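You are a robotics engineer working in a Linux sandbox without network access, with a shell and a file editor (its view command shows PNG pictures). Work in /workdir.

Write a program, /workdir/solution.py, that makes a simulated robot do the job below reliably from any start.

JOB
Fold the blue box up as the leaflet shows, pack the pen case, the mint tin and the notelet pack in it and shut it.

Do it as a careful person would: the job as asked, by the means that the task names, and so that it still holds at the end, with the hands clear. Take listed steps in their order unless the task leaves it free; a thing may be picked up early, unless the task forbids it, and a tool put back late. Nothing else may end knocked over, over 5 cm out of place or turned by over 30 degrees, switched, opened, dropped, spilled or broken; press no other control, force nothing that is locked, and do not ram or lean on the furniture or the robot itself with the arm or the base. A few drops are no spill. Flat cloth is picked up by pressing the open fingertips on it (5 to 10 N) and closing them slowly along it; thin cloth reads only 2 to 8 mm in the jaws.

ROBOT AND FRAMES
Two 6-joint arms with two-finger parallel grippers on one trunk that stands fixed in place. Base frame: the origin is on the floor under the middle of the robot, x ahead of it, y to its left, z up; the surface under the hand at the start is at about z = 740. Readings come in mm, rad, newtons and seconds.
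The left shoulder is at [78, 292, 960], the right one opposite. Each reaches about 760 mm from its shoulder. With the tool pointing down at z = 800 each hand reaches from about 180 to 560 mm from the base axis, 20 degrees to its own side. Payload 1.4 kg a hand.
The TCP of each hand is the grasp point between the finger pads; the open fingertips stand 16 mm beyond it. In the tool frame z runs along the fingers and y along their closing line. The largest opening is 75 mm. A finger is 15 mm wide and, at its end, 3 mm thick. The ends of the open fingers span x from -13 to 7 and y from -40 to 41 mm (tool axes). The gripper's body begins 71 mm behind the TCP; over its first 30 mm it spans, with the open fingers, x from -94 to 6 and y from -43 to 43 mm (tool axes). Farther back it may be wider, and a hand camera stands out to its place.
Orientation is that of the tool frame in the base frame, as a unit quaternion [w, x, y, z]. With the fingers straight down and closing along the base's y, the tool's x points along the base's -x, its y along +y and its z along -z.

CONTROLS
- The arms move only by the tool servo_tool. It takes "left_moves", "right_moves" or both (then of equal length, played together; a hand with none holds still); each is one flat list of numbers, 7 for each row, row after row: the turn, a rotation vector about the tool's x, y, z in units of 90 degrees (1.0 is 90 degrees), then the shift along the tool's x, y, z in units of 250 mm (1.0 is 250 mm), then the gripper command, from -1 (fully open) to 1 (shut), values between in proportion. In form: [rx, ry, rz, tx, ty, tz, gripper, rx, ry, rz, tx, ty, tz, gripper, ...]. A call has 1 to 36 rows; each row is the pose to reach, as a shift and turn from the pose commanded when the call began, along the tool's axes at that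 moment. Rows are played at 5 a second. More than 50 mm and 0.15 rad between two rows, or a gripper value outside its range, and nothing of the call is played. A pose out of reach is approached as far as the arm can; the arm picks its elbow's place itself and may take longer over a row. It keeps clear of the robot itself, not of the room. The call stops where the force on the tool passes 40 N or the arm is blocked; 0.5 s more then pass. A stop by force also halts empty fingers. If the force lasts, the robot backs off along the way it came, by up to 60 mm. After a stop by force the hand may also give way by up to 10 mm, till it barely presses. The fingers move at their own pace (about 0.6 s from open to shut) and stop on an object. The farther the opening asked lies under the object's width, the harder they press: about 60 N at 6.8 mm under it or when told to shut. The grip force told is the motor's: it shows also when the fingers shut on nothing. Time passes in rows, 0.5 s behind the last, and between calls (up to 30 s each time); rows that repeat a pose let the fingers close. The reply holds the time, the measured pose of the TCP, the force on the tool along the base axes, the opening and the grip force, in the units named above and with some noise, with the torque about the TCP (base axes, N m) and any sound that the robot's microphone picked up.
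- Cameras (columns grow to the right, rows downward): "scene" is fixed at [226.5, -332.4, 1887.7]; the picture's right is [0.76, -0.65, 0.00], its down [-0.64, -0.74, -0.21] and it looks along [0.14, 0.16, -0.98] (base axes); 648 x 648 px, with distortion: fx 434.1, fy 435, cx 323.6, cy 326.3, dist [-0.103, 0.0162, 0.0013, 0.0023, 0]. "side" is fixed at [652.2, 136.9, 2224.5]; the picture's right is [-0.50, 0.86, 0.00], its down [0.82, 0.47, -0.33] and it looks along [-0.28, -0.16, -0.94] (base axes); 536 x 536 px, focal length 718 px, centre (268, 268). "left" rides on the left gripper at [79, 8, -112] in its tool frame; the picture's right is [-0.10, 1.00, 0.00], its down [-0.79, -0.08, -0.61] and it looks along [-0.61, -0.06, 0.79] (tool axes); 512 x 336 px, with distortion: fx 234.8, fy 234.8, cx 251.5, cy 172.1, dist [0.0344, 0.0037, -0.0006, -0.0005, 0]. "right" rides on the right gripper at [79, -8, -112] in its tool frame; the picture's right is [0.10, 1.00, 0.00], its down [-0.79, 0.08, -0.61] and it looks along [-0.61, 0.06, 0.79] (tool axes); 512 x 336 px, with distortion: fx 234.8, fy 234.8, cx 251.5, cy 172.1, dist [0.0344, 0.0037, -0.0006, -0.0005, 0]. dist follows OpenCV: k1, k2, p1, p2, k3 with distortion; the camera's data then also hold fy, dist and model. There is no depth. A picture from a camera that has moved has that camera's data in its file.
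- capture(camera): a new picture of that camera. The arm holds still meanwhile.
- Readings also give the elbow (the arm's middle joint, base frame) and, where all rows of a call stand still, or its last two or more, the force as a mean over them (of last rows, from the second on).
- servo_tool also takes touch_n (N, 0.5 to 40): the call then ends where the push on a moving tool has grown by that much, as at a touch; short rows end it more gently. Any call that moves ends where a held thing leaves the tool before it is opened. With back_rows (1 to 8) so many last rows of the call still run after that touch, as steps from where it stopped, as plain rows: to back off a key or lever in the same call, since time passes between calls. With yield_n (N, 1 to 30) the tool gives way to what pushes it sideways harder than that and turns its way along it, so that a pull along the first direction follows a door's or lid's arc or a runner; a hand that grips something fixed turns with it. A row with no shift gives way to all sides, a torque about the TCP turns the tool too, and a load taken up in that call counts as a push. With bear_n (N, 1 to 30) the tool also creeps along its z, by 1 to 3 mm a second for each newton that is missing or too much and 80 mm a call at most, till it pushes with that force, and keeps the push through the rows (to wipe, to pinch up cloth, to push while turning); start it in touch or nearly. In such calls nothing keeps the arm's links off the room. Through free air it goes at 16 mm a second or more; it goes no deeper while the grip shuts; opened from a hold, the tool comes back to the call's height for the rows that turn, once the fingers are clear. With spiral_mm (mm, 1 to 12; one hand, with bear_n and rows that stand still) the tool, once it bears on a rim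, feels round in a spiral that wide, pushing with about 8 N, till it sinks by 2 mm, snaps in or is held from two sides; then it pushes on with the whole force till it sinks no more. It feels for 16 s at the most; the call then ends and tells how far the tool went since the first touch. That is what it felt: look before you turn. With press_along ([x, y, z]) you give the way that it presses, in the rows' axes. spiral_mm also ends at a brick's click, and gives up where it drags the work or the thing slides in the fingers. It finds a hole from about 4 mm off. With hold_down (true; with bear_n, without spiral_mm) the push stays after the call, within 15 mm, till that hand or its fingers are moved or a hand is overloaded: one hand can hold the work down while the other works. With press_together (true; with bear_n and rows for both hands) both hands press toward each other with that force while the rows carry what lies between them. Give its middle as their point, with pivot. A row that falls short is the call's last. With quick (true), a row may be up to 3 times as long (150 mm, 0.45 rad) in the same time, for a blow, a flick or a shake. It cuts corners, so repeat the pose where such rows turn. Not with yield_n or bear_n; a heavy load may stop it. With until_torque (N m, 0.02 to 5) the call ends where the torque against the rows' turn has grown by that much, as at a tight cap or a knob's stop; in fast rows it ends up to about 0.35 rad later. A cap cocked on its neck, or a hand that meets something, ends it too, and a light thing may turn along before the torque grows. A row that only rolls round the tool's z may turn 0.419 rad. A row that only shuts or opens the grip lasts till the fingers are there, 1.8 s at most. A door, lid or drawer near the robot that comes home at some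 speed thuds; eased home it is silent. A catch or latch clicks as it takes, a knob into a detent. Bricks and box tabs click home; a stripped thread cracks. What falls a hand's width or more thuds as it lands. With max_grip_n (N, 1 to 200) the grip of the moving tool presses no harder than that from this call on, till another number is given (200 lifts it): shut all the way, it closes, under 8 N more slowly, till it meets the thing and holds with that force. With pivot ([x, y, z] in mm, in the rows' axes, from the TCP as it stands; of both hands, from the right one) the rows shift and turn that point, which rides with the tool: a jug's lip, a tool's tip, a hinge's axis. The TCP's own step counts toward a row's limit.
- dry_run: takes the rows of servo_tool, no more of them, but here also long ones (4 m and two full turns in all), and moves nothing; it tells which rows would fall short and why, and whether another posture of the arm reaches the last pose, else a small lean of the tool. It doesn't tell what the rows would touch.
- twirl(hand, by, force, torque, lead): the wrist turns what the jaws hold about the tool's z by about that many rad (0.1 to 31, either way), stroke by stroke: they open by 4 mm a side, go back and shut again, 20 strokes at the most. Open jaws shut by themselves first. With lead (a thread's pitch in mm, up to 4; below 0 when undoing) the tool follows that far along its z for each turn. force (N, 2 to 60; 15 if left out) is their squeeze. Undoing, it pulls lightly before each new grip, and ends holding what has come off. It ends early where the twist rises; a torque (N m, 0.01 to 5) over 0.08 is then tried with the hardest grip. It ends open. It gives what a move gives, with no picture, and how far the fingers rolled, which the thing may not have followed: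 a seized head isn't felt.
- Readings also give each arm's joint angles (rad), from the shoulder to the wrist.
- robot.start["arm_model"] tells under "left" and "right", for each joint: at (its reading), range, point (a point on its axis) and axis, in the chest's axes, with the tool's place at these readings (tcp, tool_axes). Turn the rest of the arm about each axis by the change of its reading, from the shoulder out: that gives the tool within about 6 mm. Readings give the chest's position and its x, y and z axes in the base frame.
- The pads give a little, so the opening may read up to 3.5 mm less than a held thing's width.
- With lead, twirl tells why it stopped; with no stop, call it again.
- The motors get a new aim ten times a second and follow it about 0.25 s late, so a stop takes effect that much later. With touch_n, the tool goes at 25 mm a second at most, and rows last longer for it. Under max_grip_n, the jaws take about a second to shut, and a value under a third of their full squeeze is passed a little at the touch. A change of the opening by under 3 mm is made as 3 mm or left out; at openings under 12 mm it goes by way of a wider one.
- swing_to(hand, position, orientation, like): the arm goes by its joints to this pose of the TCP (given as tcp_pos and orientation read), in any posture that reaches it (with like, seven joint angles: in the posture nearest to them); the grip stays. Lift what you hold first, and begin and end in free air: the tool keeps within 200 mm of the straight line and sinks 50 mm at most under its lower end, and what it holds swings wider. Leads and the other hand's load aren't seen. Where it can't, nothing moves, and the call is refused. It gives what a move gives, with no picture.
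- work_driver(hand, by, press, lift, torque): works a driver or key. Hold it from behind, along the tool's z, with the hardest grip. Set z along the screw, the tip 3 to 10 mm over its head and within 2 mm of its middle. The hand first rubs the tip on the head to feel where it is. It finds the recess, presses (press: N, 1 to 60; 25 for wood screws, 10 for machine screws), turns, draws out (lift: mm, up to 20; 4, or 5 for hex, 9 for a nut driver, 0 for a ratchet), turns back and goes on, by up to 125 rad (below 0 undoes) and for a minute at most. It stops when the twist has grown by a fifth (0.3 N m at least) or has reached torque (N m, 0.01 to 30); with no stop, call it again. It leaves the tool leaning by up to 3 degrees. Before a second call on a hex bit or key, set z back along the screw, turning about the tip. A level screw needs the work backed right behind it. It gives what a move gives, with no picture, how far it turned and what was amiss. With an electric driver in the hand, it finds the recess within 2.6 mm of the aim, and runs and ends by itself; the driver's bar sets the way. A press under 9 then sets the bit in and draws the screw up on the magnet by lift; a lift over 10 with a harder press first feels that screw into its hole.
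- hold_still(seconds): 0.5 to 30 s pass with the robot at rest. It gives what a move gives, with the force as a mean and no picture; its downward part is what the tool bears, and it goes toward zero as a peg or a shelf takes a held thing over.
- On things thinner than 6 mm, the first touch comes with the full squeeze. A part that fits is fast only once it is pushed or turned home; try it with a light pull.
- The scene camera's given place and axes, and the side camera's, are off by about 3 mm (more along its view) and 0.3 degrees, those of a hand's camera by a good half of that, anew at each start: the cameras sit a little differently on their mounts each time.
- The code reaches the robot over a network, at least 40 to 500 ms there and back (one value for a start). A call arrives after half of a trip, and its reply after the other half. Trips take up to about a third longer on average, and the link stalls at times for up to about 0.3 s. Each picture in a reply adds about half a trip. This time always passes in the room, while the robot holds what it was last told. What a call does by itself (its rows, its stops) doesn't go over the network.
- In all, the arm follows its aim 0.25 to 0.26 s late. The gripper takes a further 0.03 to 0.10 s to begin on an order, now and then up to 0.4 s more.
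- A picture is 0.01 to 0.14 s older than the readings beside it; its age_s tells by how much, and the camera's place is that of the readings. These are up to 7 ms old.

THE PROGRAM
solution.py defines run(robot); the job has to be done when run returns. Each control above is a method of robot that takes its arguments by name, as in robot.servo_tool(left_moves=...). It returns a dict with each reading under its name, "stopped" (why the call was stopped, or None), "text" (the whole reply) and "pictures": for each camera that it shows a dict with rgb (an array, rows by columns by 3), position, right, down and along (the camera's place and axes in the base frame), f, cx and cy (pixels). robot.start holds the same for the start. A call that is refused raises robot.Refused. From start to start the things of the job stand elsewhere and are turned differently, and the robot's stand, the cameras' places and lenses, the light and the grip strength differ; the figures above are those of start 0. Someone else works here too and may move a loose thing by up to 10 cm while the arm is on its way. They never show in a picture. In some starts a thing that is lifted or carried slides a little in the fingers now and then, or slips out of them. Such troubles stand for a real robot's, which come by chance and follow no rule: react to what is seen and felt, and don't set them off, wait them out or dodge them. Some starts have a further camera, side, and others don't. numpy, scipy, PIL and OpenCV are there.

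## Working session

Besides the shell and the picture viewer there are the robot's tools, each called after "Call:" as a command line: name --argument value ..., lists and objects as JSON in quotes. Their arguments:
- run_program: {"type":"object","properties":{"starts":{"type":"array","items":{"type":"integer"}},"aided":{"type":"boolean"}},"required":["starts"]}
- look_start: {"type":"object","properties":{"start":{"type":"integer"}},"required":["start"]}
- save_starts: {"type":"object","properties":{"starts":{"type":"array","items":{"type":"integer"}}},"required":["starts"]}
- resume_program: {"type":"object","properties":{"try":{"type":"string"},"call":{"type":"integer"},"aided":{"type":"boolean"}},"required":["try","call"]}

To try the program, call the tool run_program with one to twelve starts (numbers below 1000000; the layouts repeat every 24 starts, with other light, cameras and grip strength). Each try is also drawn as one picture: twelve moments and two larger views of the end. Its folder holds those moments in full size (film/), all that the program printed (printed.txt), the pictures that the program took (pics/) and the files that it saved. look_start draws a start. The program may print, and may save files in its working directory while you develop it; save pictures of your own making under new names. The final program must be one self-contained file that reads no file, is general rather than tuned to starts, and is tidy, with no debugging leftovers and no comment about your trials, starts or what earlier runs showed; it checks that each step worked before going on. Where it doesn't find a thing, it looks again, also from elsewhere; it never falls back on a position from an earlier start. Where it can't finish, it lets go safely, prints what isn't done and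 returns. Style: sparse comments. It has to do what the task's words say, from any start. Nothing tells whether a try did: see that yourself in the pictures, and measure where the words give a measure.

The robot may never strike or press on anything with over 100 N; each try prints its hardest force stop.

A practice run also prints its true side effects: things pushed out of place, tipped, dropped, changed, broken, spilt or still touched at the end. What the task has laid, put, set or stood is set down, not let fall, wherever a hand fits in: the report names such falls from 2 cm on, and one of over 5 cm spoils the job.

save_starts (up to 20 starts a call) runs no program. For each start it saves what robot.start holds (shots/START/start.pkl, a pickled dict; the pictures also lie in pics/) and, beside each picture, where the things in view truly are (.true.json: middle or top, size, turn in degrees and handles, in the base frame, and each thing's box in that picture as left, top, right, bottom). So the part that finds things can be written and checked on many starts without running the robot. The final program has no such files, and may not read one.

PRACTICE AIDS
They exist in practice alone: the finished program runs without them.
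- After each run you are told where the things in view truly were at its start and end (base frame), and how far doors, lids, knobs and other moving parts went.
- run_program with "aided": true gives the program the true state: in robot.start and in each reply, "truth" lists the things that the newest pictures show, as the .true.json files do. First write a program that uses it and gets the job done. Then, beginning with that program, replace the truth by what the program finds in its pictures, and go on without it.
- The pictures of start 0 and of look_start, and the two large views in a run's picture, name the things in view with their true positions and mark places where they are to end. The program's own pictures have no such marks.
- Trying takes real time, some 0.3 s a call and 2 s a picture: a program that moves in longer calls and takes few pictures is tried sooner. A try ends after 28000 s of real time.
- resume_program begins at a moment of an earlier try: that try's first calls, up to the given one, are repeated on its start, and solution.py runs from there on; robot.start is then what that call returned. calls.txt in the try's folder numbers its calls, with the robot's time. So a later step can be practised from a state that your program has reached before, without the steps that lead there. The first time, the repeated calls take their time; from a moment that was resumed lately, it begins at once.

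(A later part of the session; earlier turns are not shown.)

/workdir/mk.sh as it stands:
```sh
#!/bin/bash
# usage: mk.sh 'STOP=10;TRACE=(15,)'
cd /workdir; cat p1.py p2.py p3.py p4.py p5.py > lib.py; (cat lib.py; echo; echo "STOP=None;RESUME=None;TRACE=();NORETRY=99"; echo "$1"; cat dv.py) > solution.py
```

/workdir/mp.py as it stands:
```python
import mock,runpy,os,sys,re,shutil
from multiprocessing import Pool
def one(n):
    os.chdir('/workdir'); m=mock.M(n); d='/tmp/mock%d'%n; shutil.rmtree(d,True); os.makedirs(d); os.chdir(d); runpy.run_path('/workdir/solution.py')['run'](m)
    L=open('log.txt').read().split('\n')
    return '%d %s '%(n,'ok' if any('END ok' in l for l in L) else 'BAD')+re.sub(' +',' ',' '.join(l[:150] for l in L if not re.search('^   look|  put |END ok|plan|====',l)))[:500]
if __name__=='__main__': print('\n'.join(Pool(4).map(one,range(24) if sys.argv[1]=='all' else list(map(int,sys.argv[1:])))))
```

```bash
cd /workdir && cat p3.py; cat p5.py
```

```text
# ---------------------------------------------------------------- moving

class Arms:
    def __init__(self, robot):
        self.robot, self.reply = robot, robot.start
        self.state = {('arm', hand): np.zeros(9) for hand in SIGN}
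        self.sent, self.aim, self.trim, self.adrift, self.clicks = {}, {}, {}, set(), 0
        self.adopt(*SIGN)

    def joints(self, hand):
        return np.delete(self.reply[hand + '_joint angles'], 2)

    def width(self, hand):
        return self.reply[hand + '_gripper_width']

    def pose(self, hand):
        return true_pose(hand, self.joints(hand), self.state['arm', hand])

    def lag(self, hand):
        return self.pose(hand).point(self.aim[hand].at) - self.aim[hand].point

    def adopt(self, *hands):
        for hand in hands:
            width = self.aim[hand].width if hand in self.aim else self.width(hand)
            self.sent[hand], self.trim[hand] = self.joints(hand), ZERO
            self.aim[hand] = self.pose(hand).aim(TIP, np.eye(3), width, TIP)
            self.adrift.add(hand)

    def anchor(self, hand):
        """Rows count from the commanded pose, which a stop leaves only roughly known: name it outright."""
        if hand in self.adrift or norm(self.lag(hand)) > 22:
            p, R = forward(hand, self.sent[hand])[:2]
            quaternion = np.roll(Rotation.from_matrix(R).as_quat(), 1)
            with suppress(self.robot.Refused):
                self.heed(self.robot.swing_to(hand=hand, position=p.tolist(), orientation=quaternion.tolist(),
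                                              like=np.insert(self.sent[hand], 2, 0).tolist()))
                self.adrift.discard(hand)

    def heed(self, reply):
        self.reply = reply
        if reply['stopped']:
            self.adopt(*SIGN)
            raise Failed(reply['stopped'])

    def settle(self, hand, axes=1):
        """Make up, from now on, for what the joints' friction has left of the last move."""
        self.trim[hand] = (self.trim[hand] - 0.8 * self.lag(hand)).clip(-8, 8) * axes

    def command(self, hand, aim):
        """Joint angles that lie beyond the aim by as much as the soft joints give under its force."""
        error = self.state['arm', hand]
        q = aim.but(self.trim[hand] - error[6:]).joints(hand)
        points, axes = forward(hand, q)[2:]
        give = np.cross(axes, aim.point - points) @ aim.force / STIFFNESS
        return (q + give - misreading(hand, q, error)).clip(LOW + 0.01, HIGH - 0.01)

    def rows(self, paths, step, swing):
        rows, now = [], {hand: self.aim[hand] for hand in paths}
        for k in range(max(map(len, paths.values()))):
            goal = {hand: path[min(k, len(path) - 1)] for hand, path in paths.items()}
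            count = 1
            for hand, b in goal.items():
                a = now[hand]
                q = [self.command(hand, a.toward(b, t)) for t in np.linspace(0, 1, 5)]
                count = max(count, *[4 * stride(hand, *pair) for pair in zip(q, q[1:])],
                            norm(b.point - a.point - a.R @ (b.at - a.at)) / step,
                            deg(norm(rotvec(a.R.T @ b.R))) / swing, norm(b.force - a.force) / 6.1)
            count = int(np.ceil(count))
            rows += [{hand: now[hand].toward(goal[hand], i / count) for hand in paths} for i in range(1, count + 1)]
            now = goal
        return rows

    def play(self, rows, options):
        moves = {}
        for hand in rows[0]:
            start, flat = Frame(*forward(hand, self.sent[hand])[:2]), []
            for row in rows:
                last, q = self.sent[hand], self.command(hand, row[hand])
                self.aim[hand], self.sent[hand] = row[hand], last + (q - last) / max(stride(hand, last, q) / 1.1, 1)
                p, R = forward(hand, self.sent[hand])[:2]
                grip = np.clip(1 - row[hand].width / 37.5, -1, 1)
                flat += [*rotvec(start.R.T @ R) / (np.pi / 2), *start.local(p) / 250, grip]
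            moves[hand + '_moves'] = [float(value) for value in flat]
        try:
            self.reply = self.robot.servo_tool(**moves, **options)
        except self.robot.Refused as refusal:
            self.adopt(*rows[0])
            raise Failed(refusal)
        self.clicks += self.reply['text'].count('click')

    def move(self, paths, step=35, swing=8, rest=0, carrying=False, **options):
        """Play {hand: [Aim, ...]}. Card that slips off a finger does not end it, unless it is being carried."""
        rows, short = self.rows(paths, step, swing), 0
        rows += rows[-1:] * rest
        if min(margin(aim.joints(hand)) for row in rows for hand, aim in row.items()) < -6:
            raise Failed('a pose is out of reach')
        while rows:
            self.play(rows[:36], options)
            stopped, text = self.reply['stopped'], self.reply['text']
            played = min(36, len(rows), *map(int, re.findall(r'(?:stopped in|can:) row (\d+)', text)))
            last, rows = rows[played - 1], rows[played:]
            if stopped:
                meant = {**self.aim, **last}
                self.adopt(*SIGN)
                if carrying or 'left the tool' not in text:
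                    raise Failed(stopped)
                self.move({hand: [aim] for hand, aim in meant.items()}, step=step, swing=swing)
            for distance in re.findall(r'short by ([\d.]+)', text) * (not stopped):
                short += float(distance)
                if short > 13:
                    self.adopt(*last)
                    raise Failed('the arm fell short')
                self.aim.update(last)
                self.sent.update({hand: self.command(hand, aim) for hand, aim in last.items()})
                self.adrift.update(last)

    def go(self, hand, *aims, **options):
        self.move({hand: aims}, **options)

    def wait(self, seconds):
        self.heed(self.robot.hold_still(seconds=seconds))

    def route(self, hand, aim, obstacles, balls=BULK):
        """A way by the joints, raised where the fingertips would sink or the balls would touch an obstacle."""
        now, way, heights = self.aim[hand], [], []
        qa, qb = now.joints(hand), aim.joints(hand)
        for t in np.linspace(0, 1, int(max(abs(qb - qa).max() / 0.22, norm(aim.point - now.point) / 55)) + 2)[1:-1]:
            between, pose = now.toward(aim, t), Frame(*forward(hand, qa + (qb - qa) * t)[:2])
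            way.append(between.but(R=pose.R, point=pose.point(between.at)))
            x, y, z = (obstacles[:, None] - pose.point(balls[:, :3])).T
            reach = (balls[:, 3:] + 12) ** 2 - x * x - y * y
            lift = (z + np.sqrt(reach.clip(0)))[reach > 0].max(initial=-np.inf)
            heights.append(max(between.point[2], way[-1].point[2] + lift))
        self.trim[hand] = ZERO
        return [a.but(Z * (max(heights[max(k - 1, 0):k + 2]) - a.point[2])).within_reach(hand)
                for k, a in enumerate(way)] + [aim]

    def view(self, camera):
        picture = self.robot.capture(camera=camera)['pictures'][camera]
        return View(camera, picture, self.joints(camera) if camera in SIGN else None)


# ---------------------------------------------------------------- poses, on one box or on an array of them

# Places in a cross-section are complex numbers, y + iz.
FRONT, BACK, WALL, LID = -91.6 + 1.5j, 91.6 + 1.5j, 48, 173.1
FORE_FINGER, HIND_FINGER = 1, -1
SHUT = dict.fromkeys(list(PANELS)[1:], 90)
SLOTS = {'pen case': (0, 42, 0), 'mint tin': (-42, -28, 90), 'notelet pack': (42, -28, 90)}
GRASPS = list(product((0, 12, -12), (0, 15, -15, 28, -30)))
HOOKS = list(product((1, 0.7, 0), (0, 25, -25), (25, 38, 50, 56), (1, -1)))
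Fold = namedtuple('Fold', 'panel ways lies start end away grip')


def arc(degrees):
    return np.exp(1j * rad(degrees))


def tip(frame, place, tilt=0, width=0, finger=0, push=0, lean=15, x=10):
    """One fingertip, or the middle of both, in a cross-section; the jaws close in that plane."""
    return frame.aim([x, place.real, place.imag], turn(X, tilt) @ tool(X, lean), width,
                     PAD + finger * width / 2 * Y, np.array([0, push.real, push.imag]))


def side_crease(s, camera, v, box):
    return box.child([s * 96.5, v, 0], np.array([camera * Y, -s * X, Z]).T)


def top_crease(box):
    return box.child([0, -145, 0], np.eye(3))


def on_side(crease, lean, box, angle=90, away=0):
    return tip(crease(box), 1.5j - (14 + away) * arc(-angle), 90 - angle, push=-4j * (angle > 125), lean=lean)


def on_ear(s, e, flip, lean, box, angle, away=0):
    along = turn(Z, s * e * angle) @ (e * Y)
    return box.aim([s * 97.5, e * 88.3, 24 + away] + along * (36 + 6 * flip), tool(along * flip, lean), 0)


def on_front(box, away=0):
    return tip(box, complex(-88.2, 22 + away))


def on_wing(s, lean, angles, box, angle, away=0):
    R = np.array([-s * X, -s * Z, -Y]).T @ turn(Y, -lean)
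    return panel(box, ('wing', s), {**angles, ('wing', s): angle}).aim([s * 110, 278 + away, 1.5], R, 0)


def on_lid(back, lid, place):
    return BACK + WALL * arc(back) + place * arc(back + lid)


def on_flap(x, lean, angles, box, angle, away=0):
    """The lid is drawn down as the flap turns, which keeps the forearm off the tray."""
    back, lid = [np.interp(angle, (75, 135), (angles[name], low)) for name, low in (('back', 26), ('lid', -3))]
    return tip(box, on_lid(back, lid, LID + (12 + away) * arc(angle)), back + lid + angle - 90, lean=lean, x=x)


def under_lid(box, back, lid, place, tilt, width=0, force=0):
    return tip(box, on_lid(back, lid, place - 1.5j), tilt, width, HIND_FINGER, 1j * force * arc(back + lid))


def astride(box, lid, flap, on_top, below, push=0):
    """One finger on the lid and one on its flap, so far from the crease between them."""
    hind, fore = on_lid(90, lid, LID - on_top - 1.5j), on_lid(90, lid, LID + (below - 1.5j) * arc(flap))
    return tip(box, hind, np.angle(hind - fore, deg=True), abs(hind - fore), HIND_FINGER, push, x=-20)


def raised(aim, away):
    """Well above the table, the fingers keep off the robot's shelf."""
    return aim.but(away * Z + (235 - aim.point[..., :1]).clip(0) * X * (away > 40))


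def on_item(tilt, lean, flip, item, away=0):
    height = 5 + abs(tilt) / 3 + (lean / 22) ** 2
    return raised(item.aim(height * Z, turn(Z, flip) @ turn(X, tilt) @ tool(X, lean), 0, TIP), away)


def over_item(size, outward, share, skew, tilt, camera, item, away=0, force=0):
    """Shut fingers that point outward over the item, by this share of the way to beyond its far edge."""
    ahead = turn(Z, skew) @ outward
    aside = np.cross(ahead, Z)
    beyond = (np.divide(size, 2) / abs(ahead @ item.R)[..., :2].clip(0.01)).min(-1, keepdims=True) + 20
    R = np.broadcast_to(turn(aside, tilt) @ tool(camera * aside), item.R.shape)
    return raised(Aim(item.origin + share * beyond * ahead + (ITEM_HEIGHT - 8) * Z, R, 0, TIP, -force * Z), away)


def balls_of(name):
    length, width = ITEMS[name][0]
    return np.array([(x * (length - width) / 2, 0, 0, 0.65 * width) for x in np.linspace(-1, 1, 4)])


def around(pose, start, angle, box, away=0):
    """The jaws round a panel that lies at `angle`, already turned as for `start`."""
    return pose(box, start, away).but(point=pose(box, angle, away).point)


def stages(fold, box, pose):
    return ([around(pose, fold.start, fold.lies, box, away) for away in (0, fold.away)] + [pose(box, 85, fold.away)]
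            + [pose(box, angle) for angle in np.linspace(fold.start, fold.end, 5)])


# ---------------------------------------------------------------- the job

# How far inside the crease the hind finger presses, the opening, the push and the grip.
FLAT_STROKE, RAISED_STROKE = (19, 75, 28, 17), (6, 66, 18, 24)
PUSH_LIMITS = 26, 26, 23, 28, 21, 26, 23, 19


class Job(Bench):
    def __init__(self, robot):
        super().__init__(robot)
        self.open_sides = [1, -1]

    def survey(self):
        views = self.find_box()
        x, y, yaw = self.state['place']
        if not 90 < yaw % 360 < 270:
            self.state.update(mirror=-self.state['mirror'], place=np.array([x, -y, (180 - yaw) % 360]))
        self.front, self.back = ('left', 'right')[::self.state['mirror']]
        self.edge = find_table_edge(self.state, views[1])
        self.calibrate(views[1])

    def lookouts(self, hand, count):
        """Unlike postures from which the hand's camera sees the blank's outline."""
        aims = []
        for side, lean, tilt, u, v, distance in product(range(0, 360, 45), (-25, 10), (-25, 0, 25), (-70, 70),
                                                        (-140, 0, 140, 280), (130, 200)):
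            R = turn(Z, side) @ turn(X, tilt) @ tool(X, lean)
            sight = R @ [-0.5, 0, 0.87]
            if sight[2] * distance < -95:
                aims.append(self.box.aim([u, v, 0] - distance * sight, R, 75, TIP))
        batch = Aim(*stacked(aim[:2] for aim in aims), 75)
        good = np.flatnonzero((self.ease(hand, batch) > 16) & (batch.bulk()[..., 0] > 150).all(1)
                              & (batch.bulk()[..., 1] * SIGN[hand] > -150).all(1))
        q, chosen = batch.joints(hand)[good] * [3, 3, 2, 1, 1, 0.7], [0]
        for _ in range(count):
            chosen.append(norm(q[:, None] - q[chosen[1:] or chosen], axis=2).min(1).argmax())
        return [aims[good[k]] for k in sorted(chosen[1:], key=lambda k: q[k, 5])]

    def calibrate(self, overview):
        """Learn the errors of the joints' readings and of the cameras' mounts from views of the flat blank."""
        views, spread = [overview], {'place': PLACE, ('mount', 'scene'): np.array([3, 3, 6, 0.3, 0.3, 0.3])}
        for hand in SIGN:
            spread['arm', hand] = np.array([0.5, 0.4, 0.5, 3, 1.5, 3, 14, 5, 2])
            spread['mount', hand] = np.array([1.3, 1.3, 1, 0.2, 0.2, 0.2])
            for aim in self.lookouts(hand, 7):
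                with suppress(Failed):
                    self.travel(hand, aim)
                views.append(self.view(hand))
            self.park(hand)
        before, after = [placed(self.state, [view])['place'] for view in (overview, self.view('scene'))]
        if apart(before, after) > 4 or not self.believe(views, spread, scales=COARSE):
            raise Failed('the blank has moved')

    def side_fold(self, s):
        ways = [(hand, partial(on_side, partial(side_crease, s, camera, v), lean))
                for lean, v, hand, camera in product((15, 25, 33, 40), (0, -45, 45), SIGN, (1, -1))]
        return Fold(('side', s), ways, lies=70, start=90, end=148, away=70, grip=200)

    def ear_fold(self, s, e):
        ways = [(self.back if e > 0 else self.front, partial(on_ear, s, e, flip, lean))
                for lean in (12, 0, -15, 30) for flip in (1, -1)]
        return Fold(('ear', s, e), ways, lies=-6, start=30, end=150, away=60, grip=30)

    def wing_fold(self, s, angles):
        ways = [(self.back, partial(on_wing, s, lean, angles)) for lean in (-18, -5, -30)]
        return Fold(('wing', s), ways, lies=0, start=25, end=153, away=92, grip=30)
< truncated lines 313-414 >
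...   held = self.hook(hand, crease, *(FLAT_STROKE if self.state[name] < 12 else RAISED_STROKE), limit, seconds=3)
            if 0.8 < held < 8:
                break
            self.state[name] = min(self.state[name] + (15 if held > 8 else 5), 40)
        else:
            raise Failed('its edge does not come up')
        self.state[name] = 68
        self.go(hand, on_side(crease, 15, self.box, 122, -9))
        self.wait(4)
        self.check_grip(hand, CARD)
        self.go(hand, on_side(crease, 15, self.box, 92, -9))
        self.let_go(hand, opening=44, away=80)
        self.confirm(hand, name)
        return name[1]

    def bring_blank(self):
        ways = [way for s in (1, -1) if self.state.get(('side', s), 0) > 50 for way in self.side_fold(s).ways]
        for _ in range(4):
            start = self.state['place']
            if apart(self.work, start) < 14:
                return
            for share in 1, 0.7, 0.4:
                goal = start + share * (self.work - start)
                stops = list(product(map(self.at, np.linspace(start, goal, 3)), (0, 70)))
                with suppress(Failed):
                    hand, pose = self.choose(ways, lambda pose: [pose(box, away=away) for box, away in stops])
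                    break
            else:
                break
            self.park(OTHER[hand])
            self.straddle(hand, pose, 70, 200, loose=[('side', 1), ('side', -1)])
            self.pinch(hand, pose(self.box))
            self.drag(hand, pose, goal)
            self.let_go(hand, opening=44)
            self.look(hand)
        raise Failed('it does not get there')

    def crease(self, fold, loose=()):
        """Pinch a panel and hold it folded so far that it springs back to about a right angle."""
        hand, pose = self.choose(fold.ways, partial(stages, fold, self.box))
        if not self.aim[OTHER[hand]].force.any():
            self.park(OTHER[hand])
        angle = self.state.setdefault(fold.panel, 0)
        start, rest = max(fold.start, angle), 0.68 * fold.end - 14.5
        self.straddle(hand, partial(around, pose, start, angle), fold.away, fold.grip, loose=loose)
        self.pinch(hand, pose(self.box, start))
        self.state[fold.panel] = max(angle, rest / 2)
        self.go(hand, *[pose(self.box, angle) for angle in np.linspace(start, fold.end, 7)], step=20, swing=7)
        self.wait(8)
        self.check_grip(hand, CARD)
        self.state[fold.panel] = rest
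        self.go(hand, *[pose(self.box, angle) for angle in np.linspace(fold.end, rest, 4)],
                pose(self.box, rest).but(width=26), step=20, rest=2)
        self.go(hand, pose(self.box, rest, fold.away).but(width=26), step=25)
        self.confirm(hand, fold.panel)

    def fold_side(self):
        lifted = [s for s in self.open_sides if self.state.get(('side', s), 0) > 50]
        if len(self.open_sides) == 1:
            self.bring_blank()
        s = lifted[0] if lifted else self.lift_side()
        self.bring_blank()
        self.state.update({('ear', s, e): -6 for e in (1, -1)})
        self.crease(self.side_fold(s), [('side', s)])
        self.open_sides.remove(s)

    def fold_ear(self, s, e):
        hand = self.back if e > 0 else self.front
        self.release(hand)
        if not self.aim[OTHER[hand]].force.any():
            self.park(hand)
        self.hold_down(OTHER[hand], -e * 120, 15)
        self.crease(self.ear_fold(s, e))

    def lift_front(self):
        self.release(self.back)
        self.park(self.back)
        self.state.setdefault('inner', 0)
        for limit in PUSH_LIMITS:
            self.approach(self.front, partial(self.hover, top_crease), ['inner'])
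            if self.state['inner'] > 7:
                return
            self.hook(self.front, top_crease, *FLAT_STROKE, limit, seconds=4)
            self.state['inner'] = 8
        raise Failed('its edge does not come up')

    def push_front(self, angle, place, tilt, width, force=0):
        return tip(self.box, FRONT - (place + 1.5j) * arc(-angle), tilt, width, FORE_FINGER, 1j * force * arc(-angle))

    def raise_front(self):
        """Scoop the wall up, and break the crease of its top while the jaws keep the next crease straight."""
        def scoop(box, place):
            return tip(box, place, 50, 40, FORE_FINGER)

        def clamp(angle, tilt, push=0):
            return tip(self.box, FRONT - (WALL - 1.5) * arc(-angle) + 3j * (angle < 50), tilt, push=push)

        hand = self.front
        self.travel(hand, scoop(self.box, -208 + 60j))
        self.hold_down(self.back, 55, 22)
        self.approach(hand, partial(scoop, place=-208 + 60j))
        self.go(hand, scoop(self.box, -208 + 12j), step=20)
        self.settle(hand)
        self.go(hand, scoop(self.box, -205 + 4.5j), scoop(self.box, -182 + 4.5j), *[self.push_front(*row) for row in (
            (15, 66, 50, 40, 2), (38, 64, 50, 40, 3), (65, 62, 25, 40, 3), (88, 56, 2, 40, 3))], step=8)
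        self.state.update(front=45)
        self.go(hand, self.push_front(88, 46, 2, 24, 2), step=8, max_grip_n=45)
        for higher in 0, 3, 5:
            upright = clamp(84, 2).but(higher * Z)
            self.go(hand, upright.but(width=12))
            self.settle(hand, Z)
            self.go(hand, upright.but(width=12), upright, rest=2)
            self.check_grip(hand, CARD)
            self.go(hand, clamp(70, 14, -1), clamp(55, 18, -1 - 3j), clamp(40, 8, -1 - 8j), clamp(25, 0, -2 - 10j),
                    clamp(20, -25, -2 - 10j), step=8, swing=4)
            if norm(self.lag(hand)) < 30:
                break
            self.go(hand, upright, upright.but(width=12), upright.but(18 * Z, width=12), step=8, swing=4)
        else:
            raise Failed('its top does not bend')
        self.wait(6)
        self.check_grip(hand, CARD)
        self.go(hand, clamp(36, 2), clamp(36, 2).but(width=40), step=10, rest=2)
        self.state.update(front=31, top=52, inner=12)
        self.go(hand, clamp(36, 2).but(80 * Z, width=40), step=25)

    def roll_front(self):
        """Push the wall against the ears, roll its inner part down over them, and stroke its tabs into the slots."""
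        def roll(height, tilt, width, push, y=-93):
            return tip(self.box, complex(y, height), tilt, width, FORE_FINGER, push)

        hand = self.front
        self.hold_down(self.back, 55, 22)
        self.approach(hand, lambda box: tip(box, -185 + 70j, 50, 44, FORE_FINGER))
        self.go(hand, roll(22, 56, 44, 0, -176), step=20, max_grip_n=200)
        self.settle(hand)
        self.go(hand, roll(19, 56, 44, 0, -157), roll(28, 56, 44, 2, -129), roll(28, 56, 44, 5 - 2j), step=10)
        self.go(hand, *[roll(*row) for row in (
            (32, 40, 38, 5 - 5j), (34, 22, 35, 4 - 8j), (33, 0, 30, 4 - 8j), (24, 0, 30, 4 - 8j), (16, 0, 28, 3 - 8j),
            (8, 0, 28, 2 - 8j))], step=5, swing=5, rest=1)
        if self.lag(hand)[2] > 14:
            raise Failed('it does not roll over')
        for away, grip in (-11, 10), (-9, 10), (-9, 8), (-12, 13):
            self.go(hand, on_front(self.box, away), rest=4, max_grip_n=200)
            self.go(hand, on_front(self.box, -17).but(force=-12 * Z), step=2, rest=2, max_grip_n=grip)
            self.go(hand, on_front(self.box, -13))
            self.go(hand, on_front(self.box, -10).but(width=18), on_front(self.box, -4).but(width=24), step=2, rest=1)
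            if self.clicks:
                break
        self.go(hand, on_front(self.box, 70).but(width=30), step=20)
        if not self.clicks:
            raise Failed('the tabs do not click')
        self.state.update(front=90, top=80, inner=100)

    def lock_front(self):
        def press(camera, box, height, force=0):
            return box.aim([0, -88 - 0.15 * force * camera, height], tool(camera * Y), 0, TIP, -force * Z)

        self.release(self.back)
        self.park(self.back)
        ways = [(self.front, partial(press, camera)) for camera in (-1, 1)]
        hand, pose = self.choose(ways, lambda pose: [pose(self.box, 51)])
        self.approach(hand, partial(pose, height=90))
        self.go(hand, pose(self.box, 58), step=15)
        self.settle(hand)
        self.go(hand, pose(self.box, 53), pose(self.box, 51, 8), pose(self.box, 51, 16), pose(self.box, 51, 24), step=4)
        if abs(self.lag(hand)[2] + 4) > 7:
            raise Failed('the wall does not stand')
        self.release(hand)
        self.state.update(top=88, inner=92)

    def raise_back(self):
        """Tip the tray to get a finger under the lid, and hold the back wall up with it."""
        hand = self.back
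        self.hold_tray()
        self.drag(self.front, on_front, self.packing)
        self.look(self.front)
        box = self.box.child(-30 * X, np.eye(3))
        self.state.setdefault('back', 0)
        self.travel(hand, tip(box, 405 + 150j, -50, 75, HIND_FINGER))
        self.go(self.front, on_front(self.box.hinged(-93 * Y, X, 15)), swing=3, carrying=True)
        self.go(hand, tip(box, 405 + 66j, -50, 75, HIND_FINGER), under_lid(box, 18, 0, 170, -50, 75), step=25)
        self.go(self.front, on_front(self.box).but(force=-4 * Z), swing=3)
        self.go(hand, *[under_lid(box, back, lid, 165, tilt, 48) for back, lid, tilt in (
            (35, 5, -50), (60, 10, -45), (80, 10, -40), (90, 22, -30))], step=25)
        self.wait(8)
        self.state.update(back=41, lid=5)
        self.go(hand, *[under_lid(box, back, 0, place, -42, 75) for back, place in (
            (92, 165), (70, 165), (48, 165), (34, 170), (34, 245))], step=25)
        self.travel(hand, tip(box, 340 + 210j, -25, 50))
        self.look(hand, ['back', 'lid'])
        if self.state['back'] < 25:
            raise Failed('the lid stays flat')

    def bring_tray(self, goal):
        self.hold_tray()
        if apart(goal, self.state['place']) > 14:
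            self.drag(self.front, on_front, goal)
            self.hold_tray()

    def fold_wing(self, s):
        self.bring_tray(self.turned)
        self.crease(self.wing_fold(s, self.state), ['back'])

    def fold_flap(self):
        self.travel(self.back, tip(self.at(self.packing), 340 + 210j, -25, 50))
        self.bring_tray(self.packing)
        self.crease(self.flap_fold(self.state), ['back'])
        self.park(self.back)
        self.release(self.front)

    def pack(self, name):
        def slot(box):
            u, v, yaw = SLOTS[name]
            return box.child([u, 3 + v * self.state['mirror'], CARD], turn(Z, yaw) * [1, self.state['mirror'], 1])

        self.put(name, *self.pick(name, slot(self.box)), slot, 68)

    def check_contents(self):
        self.park(*SIGN)
        for name in ITEMS:
            item, error = find_item(self.state, self.view('scene'), name)
            if error < 14 and abs(self.box.local(item.origin)).max() > 90:
                self.items[name] = item
                self.pack(name)

    def tuck_flap(self):
        """Tip the lid over; with a finger behind the box, bend the flap in and lower the lid."""
        def stop(place, tilt, width):
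            return tip(self.box, place, tilt, width, FORE_FINGER, 1)

        def behind(place, force=0):
            return tip(self.box, place, -45, push=-force, x=-20)

        front, back = self.front, self.back
        self.travel(back, tip(self.box, 340 + 210j, -25))
        self.hold_tray()
        self.look(back, ['back'])
        self.go(back, *[under_lid(self.box, *row) for row in (
            (30, 7, 225, -35), (10, 4, 205, -45), (12, 4, 165, -58), (38, 7, 157, -58), (60, 10, 150, -55),
            (80, 12, 140, -50, 0, 1), (90, 15, 130, -45, 0, 2), (90, 32, 120, -45, 0, 2))], step=22)
        self.go(front, stop(-93 + 22j, 0, 18), stop(-93 + 22j, 0, 18),
                stop(-93 + 40j, 10, 20), stop(-93 + 42j, 50, 20), step=10)
        self.go(back, under_lid(self.box, 90, 45, 116, -40, 0, 2), under_lid(self.box, 90, 60, 113, -40, 0, 2), step=12)
        self.state.update(back=90, lid=59)
        if self.lag(back)[2] > 9:
            raise Failed('a wing catches on a side')
        self.go(front, stop(-135 + 50j, 50, 30), stop(-150 + 120j, 40, 70), step=18)
        self.look(front, ['lid'])
        self.go(front, astride(self.box, 52, 50, 25, 36), astride(self.box, 66, 60, 25, 32, -2j), step=15)
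        self.go(back, under_lid(self.box, 90, 45, 110, -40),
                behind(125 + 110j), behind(115 + 30j), behind(96 + 30j, 1), step=20)
        self.move({front: [astride(self.box, 68, 108, 25, 27, 4)], back: [behind(95 + 30j, 3)]},
                  step=5, swing=4, rest=2)
        self.go(front, astride(self.box, 82, 105, 25, 27, 4 - 3j), step=5)
        self.move({front: [astride(self.box, 83, 60, 25, 10, -4j)], back: [behind(95 + 30j, 1)]}, step=5, swing=4)

    def shut(self):
        if self.state['back'] + self.state['lid'] < 160:
            self.tuck_flap()
        else:
            self.approach(self.front, lambda box: astride(box, 90, 0, 15, -10).but(80 * Z), ['lid'])
        self.go(self.front, astride(self.box, 90, 0, 15, -10, -12j), step=5)
        self.wait(8)
        self.state.update(SHUT)
        self.release(self.front)
        self.release(self.back)
        self.look(self.front, ['lid'])
        if self.state['lid'] < 85:
            raise Failed('the lid stands open')

    def steps(self):
        return [('find the box', self.survey), ('find the things', self.plan),
                *[(f'set the {name} aside', partial(self.make_room, name)) for name in ITEMS],
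                ('fold a side up', self.fold_side), ('fold the other side up', self.fold_side),
                *[('fold an ear in', partial(self.fold_ear, s, e)) for e in (1, -1) for s in (1, -1)],
                ('lift the front wall', self.lift_front), ('fold the front wall up', self.raise_front),
                ('fold the inner wall down', self.roll_front), ('lock the front wall', self.lock_front),
                ('fold the back wall up', self.raise_back),
                *[('fold a wing in', partial(self.fold_wing, s)) for s in (1, -1)],
                ('fold the flap in', self.fold_flap),
                *[(f'pack the {name}', partial(self.pack, name)) for name in ITEMS],
                ('check the contents', self.check_contents), ('shut the lid', self.shut),
                ('take the hands away', partial(self.park, *SIGN))]

    def attempt(self, step):
        """After a failure, let go, look anew and ask for more room to spare."""
        for self.ample in 10, 10, 16:
            try:
                return step()
            except Failed:
                self.withdraw()
                self.find_box()
        step()


def run(robot):
    job = Job(robot)
    steps = job.steps()
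    for k, (what, step) in enumerate(steps):
        try:
            job.attempt(step)
        except (Failed, robot.Refused) as trouble:
            job.withdraw()
            print(f'Could not {what}: {trouble}. Not done:', ', '.join(name for name, _ in steps[k:]))
            return
```

```bash
cd /workdir && time OMP_NUM_THREADS=1 timeout 570 python3 mp.py all; sed -n 60,130p p5.py
```

```text
0 ok 
1 ok  LOW 0 ['survey', 'find_box', 'park'] -27.6 4.5 left 
2 ok 
3 ok 
4 ok 
5 ok  drawn 
6 ok 
7 ok 
8 ok  LOW 3 ['put', 'travel', 'go'] 0.7 28.2 left 
9 ok  tight 5 5.6 right [1, -1, -75] 
10 ok 
11 ok 
12 ok  slide 3 mint tin left (1, 0, 50, 1) [693. 402.] [533.2 393.5] drawn 
13 ok 
14 ok  slide 3 mint tin left (0.7, 0, 56, 1) [667. 364.] [560.6 308.5] 
15 ok  slide 3 mint tin left (1, 0, 50, 1) [681. 423.] [537.7 314.1] drawn 
16 ok  LOW 0 ['survey', 'find_box', 'park'] -1.8 18.4 left LOW 19 ['inspect', 'travel', 'go'] 0.3 25.4 right 
17 ok 
18 ok 
19 ok 
20 ok  LOW 5 ['hook', 'hook', 'go'] -0.4 43.5 left 
21 ok 
22 ok 
23 ok 

    def ear_fold(self, s, e):
        ways = [(self.back if e > 0 else self.front, partial(on_ear, s, e, flip, lean))
                for lean in (12, 0, -15, 30) for flip in (1, -1)]
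        return Fold(('ear', s, e), ways, lies=-6, start=30, end=150, away=60, grip=30)

    def wing_fold(self, s, angles):
        ways = [(self.back, partial(on_wing, s, lean, angles)) for lean in (-18, -5, -30)]
        return Fold(('wing', s), ways, lies=0, start=25, end=153, away=92, grip=30)

    def flap_fold(self, angles):
        ways = [(self.back, partial(on_flap, x, lean, angles)) for lean in (15, 30) for x in (10, 40)]
        return Fold('flap', ways, lies=0, start=10, end=135, away=55, grip=30)

    def site(self, favourite, folds, angles):
        """A place for the box near the favourite one, on the table and with all these folds in reach."""
        shifts = np.array(list(product(range(-60, 61, 10), range(-40, 41, 10), range(-16, 17, 4))))
        boxes = stacked(map(self.at, favourite + shifts))
        outline = np.stack([boxes.point(p) for p in corners(HOME, angles)], 1)
        ease = [np.max([self.ease(hand, *stages(fold, boxes, pose)) for hand, pose in fold.ways], 0) for fold in folds]
        ease += [self.room(outline) / 2, (boxes.origin[:, 0] - self.edge - 75) / 2]
        return favourite + shifts[np.argmax(np.min(ease, 0).clip(max=8) - apart(shifts, 0) / 30)]

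    def plan(self):
        tray = {**SHUT, 'back': 41, 'lid': 5, 'flap': 0, ('wing', 1): 0, ('wing', -1): 0}
        self.work = self.site([410, 10, 180], [self.side_fold(s) for s in (1, -1)]
                              + [self.ear_fold(s, e) for s in (1, -1) for e in (1, -1)], {})
        self.turned = self.site([440, 110, 154], [self.wing_fold(s, {**tray, 'back': back})
                                                  for s in (1, -1) for back in (38, 43)], tray)
        self.packing = self.site([390, 110, 180], [self.flap_fold(tray)], tray)
        sweeps = (self.state['place'], {}), (self.work + [0, 45, 0], {}), (self.turned, SHUT), (self.packing, SHUT)
        used = np.any([drawn(to_cells(along_edges(corners(self.at(place), angles))), MAP.shape[:2])
                       for end, angles in sweeps for place in np.linspace(self.work, end, 8)], 0)
        self.free = cv2.distanceTransform(np.uint8(~used), cv2.DIST_L2, 5) * CELL
        self.items = {name: self.locate(name) for name in ITEMS}
        for item in self.items.values():
            self.widen_table(item, 125)

    def make_room(self, name):
        """Set the item aside if it lies where the box or the hands will go, or is hard to reach."""
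        def gap(item):
            return np.min([sample(self.free, to_cells(item.point(ball[:3])[None]))[0] - ball[3]
                           for ball in balls_of(name)], 0)

        item = self.items[name] = self.items.get(name) or self.locate(name)
        hand = 'left' if item.origin[1] > 0 else 'right'
        if gap(item) > 15 and self.grasp_ease(hand, (0, 15), item) > 8:
            return
        spots = stacked(standing(x, y, yaw, 1) for x in range(220, 620, 20) for yaw in range(0, 180, 30)
                        for y in SIGN[hand] * np.arange(100, 461, 20))
        hand, grasp = self.pick(name)
        ease = [2 * self.grasp_ease(hand, way, spots) for way in (grasp, (0, 15))]
        spot = self.best_spot(name, self.aim[hand].point, spots, [gap(spots), *ease])
        self.put(name, hand, grasp, lambda box: spot, 20)

    def hook(self, hand, crease, inset, opening, press, grip, limit, seconds):
        """Press one finger on the card, catch its edge with the other, and rock the hand to lift that edge.

        Returns the opening at which the jaws held the card. Once it is pinched, they keep it.
        """
        def rock(tilt, width, push=0, height=0):
            return tip(crease(self.box), complex(inset, 2 + height), -tilt, width, HIND_FINGER, (0.18 - 1j) * push)

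        self.go(hand, rock(-4, opening, height=11), step=25, max_grip_n=grip)
        self.settle(hand)
        try:
            self.go(hand, rock(-4, opening), rock(-4, opening, press), step=6)
            press *= limit / max(self.reply[hand + '_force'][2], limit)
            self.go(hand, rock(-4, WALL + inset, press).but(width=0), rest=3)
            span = self.width(hand)
            self.go(hand, rock(7, span - 2, press).but(width=0), rock(33, span - 10, 0.8 * press).but(width=0),
real	3m43.615s
user	7m7.752s
sys	0m2.464s
```

```bash
cd /workdir && ./mk.sh 'STOP=4' && cat dv.py | head -120; cat lg.sh sm.sh
```

```text
import pickle, builtins, os, glob, traceback, time, sys
np.set_printoptions(precision=1,suppress=True,linewidth=200)
def log(*a):
    with open('log.txt','a') as f: builtins.print(*[round(float(x),1) if isinstance(x,(float,np.floating)) else x for x in a],file=f)
BASEPIV={'back wall':(0,91.6),'front wall':(0,-91.6),'left side':(-96.5,0),'right side':(96.5,0)}
def short(k): return k if isinstance(k,str) else k[0][0]+''.join('+' if v>0 else '-' for v in k[1:])
class Spy:
    def __init__(s,robot,n=0): s.r=robot; s.n=n; s.start=robot.start; s.Refused=robot.Refused; s.T={}; s.t=0
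    def __getattr__(s,k):
        def f(**kw):
            r=getattr(s.r,k)(**kw); s.n+=1; s.t=r.get('time',s.t)
            if k=='capture': s.T.update({t['name']:t for t in r.get('truth',[])})
            else: s.T={}
            if k!='capture':
                x=[l for l in r['text'].split('\n') if l and not l.startswith(('time','left_','right_','chest','head')) and 'joints allow' not in l and 'stops so far' not in l and 'held still' not in l]
                if x: log('  !!',s.n,[l[:150] for l in x])
            return r
        return f
class Dev(Job):
    trace=False; shown={}; tb=None
    def truth(s):
        T=s.robot.T; m=s.state['mirror']; out={}
        if 'blue box' in T:
            A=[(0,0)];B=[T['blue box']['centre'][:2]]
            for n,p in BASEPIV.items():
                if 'blue box '+n in T: A.append(p);B.append(T['blue box '+n]['pivot'][:2])
            A=np.array(A);B=np.array(B);a=A-A.mean(0);b=B-B.mean(0); y=rad(T['blue box']['yaw'])
            th=np.arctan2((a[:,0]*b[:,1]-a[:,1]*b[:,0]).sum()+3300*np.sin(y),(a*b).sum()+3300*np.cos(y)); o=B.mean(0)-rotation(th*Z)[:2,:2]@A.mean(0)
            out['place']=np.array([o[0],o[1]*m,(deg(th) if m>0 else 180-deg(th))%360]); out['tilt']=T['blue box'].get('tilt',0); s.tb=s.at(out['place'])
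        N={'front':'front wall','top':'wall top','inner':'inner wall','back':'back wall','lid':'lid','flap':'lid flap'}
        for k in(1,-1):
            w='right' if k*m>0 else 'left'; N['side',k]=w+' side'; N['wing',k]=w+' lid wing'; N['ear',k,1]=w+' back ear'; N['ear',k,-1]=w+' front ear'
        out.update({k:T['blue box '+n]['now'] for k,n in N.items() if 'blue box '+n in T})
        return out
    def report(s,tag,est=True):
        t=s.truth(); w=[]
        if t:
            for k,v in t.items():
                if k=='place': continue
                e=s.state.get(k,0); bad=est and k!='tilt' and abs(e-v)>4
                if abs(v-s.shown.get(k,0))>1.9 or bad: w.append('%s=%.0f'%(short(k),v)+('(%.0f)'%e if bad else '')); s.shown[k]=v
            log('  ',tag,s.robot.n,t.get('place'),*(['err',s.state['place']-t['place']] if est and 'place' in t else []),*w)
        else:
            for k in PANELS:
                if abs(s.state.get(k,0)-s.shown.get(k,0))>1.9: s.shown[k]=s.state[k]; w.append('%s~%.0f'%(short(k),s.state[k]))
            log('  ',tag,s.robot.n,s.state['place'],*w)
    def agreement(s,*a):
        s.ag=Job.agreement(s,*a); return s.ag
    def view(s,c):
        p=s.robot.capture(camera=c)['pictures'][c]; j=s.joints(c) if c in SIGN else None
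        v=View(c,p,j); v.n=s.robot.n; v.rec=(v.n,c,{**p,'rgb':cv2.imencode('.png',p['rgb'])[1]},j); return v
    def believe(s,views,spread,guess=None,**g):
        with open('looks.pkl','ab') as f: pickle.dump((s.robot.n,dict(guess or s.state),spread,[v.rec for v in views],s.truth()),f)
        ok=Job.believe(s,views,spread,guess,**g); s.report('look %.2f'%s.ag); return ok
    def rep(s,h,tag=''):
        a=s.aim[h]; b=s.tb or s.box; P=s.pose(h)
        log('  ',s.robot.n,tag,h[0],'at',b.local(P.point(a.at)),'lag',s.lag(h)@b.R,'F',np.round(s.reply[h+'_force']@b.R).astype(int),'w',s.width(h),int(s.reply[h+'_gripper_force']))
    def peek(s):
        if AIDED:
            for c in ('side' if 'side' in s.robot.start['pictures'] else 'scene',)+tuple(h for h in SIGN if s.aim[h].point[2]<930): s.robot.capture(camera=c)
            s.report('    true',False)
    def move(s,paths,**k):
        fr=[f.name for f in traceback.extract_stack()][-3:-1]; who=fr[0] if fr[1]=='go' else fr[1]
        if s.trace and who not in('travel','park','approach','let_go','hold_down','pinch','straddle'):
            n=max(map(len,paths.values()))
            for i in range(n):
                Job.move(s,{h:[p[min(i,len(p)-1)]] for h,p in paths.items()},**{**k,'rest':k.get('rest',0)*(i==n-1)})
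                for h in paths: s.rep(h,who)
                s.peek()
        else:
            Job.move(s,paths,**k)
            if who not in('travel','park','approach','let_go'):
                for h in paths: s.rep(h,who)
    def wait(s,seconds):
        Job.wait(s,seconds)
        if traceback.extract_stack()[-2].name=='hook': s.rep(min(SIGN,key=lambda h:s.aim[h].point[2]),'hook')
        if seconds>2.5: s.peek()
    def withdraw(s):
        e=sys.exc_info()[1]
        if e: log('FAILED',s.robot.n,e,[f.name for f in traceback.extract_tb(e.__traceback__)][1:]); s.peek()
        Job.withdraw(s)
_find=find_item
def find_item(state,view,name,level=0):
    it,e=_find(state,view,name,level); t=JOB.robot.T.get(name)
    log('   item',JOB.robot.n,name,view.camera,level,it and it.origin[:2],it and deg(np.arctan2(it.R[1,0],it.R[0,0]))%180,'e',e,*(['true',t['centre'],t['yaw']%180,t['tilt']] if t else []))
    return it,e
class Mock(Dev):
    def believe(s,views,spread,guess=None,**g):
        if guess:
            import dev; o,th=dev.flatpose(s.robot.r.T); s.state['place']=np.array([*o,deg(th)%360])
        return True
    def view(s,c):
        if c not in s.cache: s.cache[c]=Dev.view(s,c)
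        return s.cache[c]
    def check_grip(s,*a): pass
    def draw_nearer(s): Job.draw_nearer(s); s.state['place']=s.state['place']+(s.work-s.state['place']).clip(-80,80)*[1,1,0]; log('  drawn')
    def fold_side(s):
        try: Job.fold_side(s)
        except Failed: Job.fold_side(s)
    def rep(s,*a): pass
    def peek(s): pass
    def lag(s,h): return ZERO
    def hook(s,*a,**k): Job.hook(s,*a,**k); s.clicks=1; return 2
    def locate(s,name): t=s.robot.r.T[name]; s.last=standing(*t['centre'][:2],t['yaw'],1); return s.last
    def pick(s,name,*a): s.last=s.items[name]; return Job.pick(s,name,*a)
    def best_spot(s,*a):
        s.last=Job.best_spot(s,*a); return s.last
    def slide(s,name,hand,pose,item): r=Job.slide(s,name,hand,pose,item); log('  slide',s.step,name,hand,pose.args[2:],item.origin[:2],r.origin[:2]); return r
    def put(s,name,hand,grasp,spot,away): s.last=spot(s.box); log('  put',name,hand,grasp,s.last.origin[:2]); Job.put(s,name,hand,grasp,spot,away)
    def choose(s,ways,aims,**k):
        h,p=Job.choose(s,ways,aims,**k); e=s.ease(h,*aims(p))
        if e<6: log('  tight',s.step,e,h,[getattr(a,'args',a) for a in p.args if not isinstance(a,dict)])
        return h,p
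    def play(s,rows,o):
        m=min((s.ease(h,a),margin(a.joints(h)),h) for r in rows for h,a in r.items())
        if m[0]<1: log('  LOW',s.step,[f.name for f in traceback.extract_stack()][-6:-3],*m)
        Job.play(s,rows,o)
def run(robot):
    global JOB,AIDED,find_item
#!/bin/bash
# lg.sh run_start from to : compact log between steps
sed -n "/^STEP $2 /,/^STEP $3 /p" /workdir/runs/$1/log.txt | sed -e 's/  */ /g; s/\[ /[/g; s/ \]/]/g; s/\. / /g; s/\.\]/]/g' | cut -c1-${4:-170}
#!/bin/bash
# summary of a run number
for d in runs/$1_start*; do echo "== ${d#runs/}"; awk '/^STEP/{s=$2} /^FAILED|^GAVE|^CRASH|^END/{print s": "$0}' $d/log.txt | sed "s/'attempt', //; s/', '/ /g; s/; the commanded pose is now the measured one//" | cut -c1-${2:-170}; grep -q "^END" $d/log.txt && tail -1 $d/log.txt | sed 's/  */ /g'; done
```

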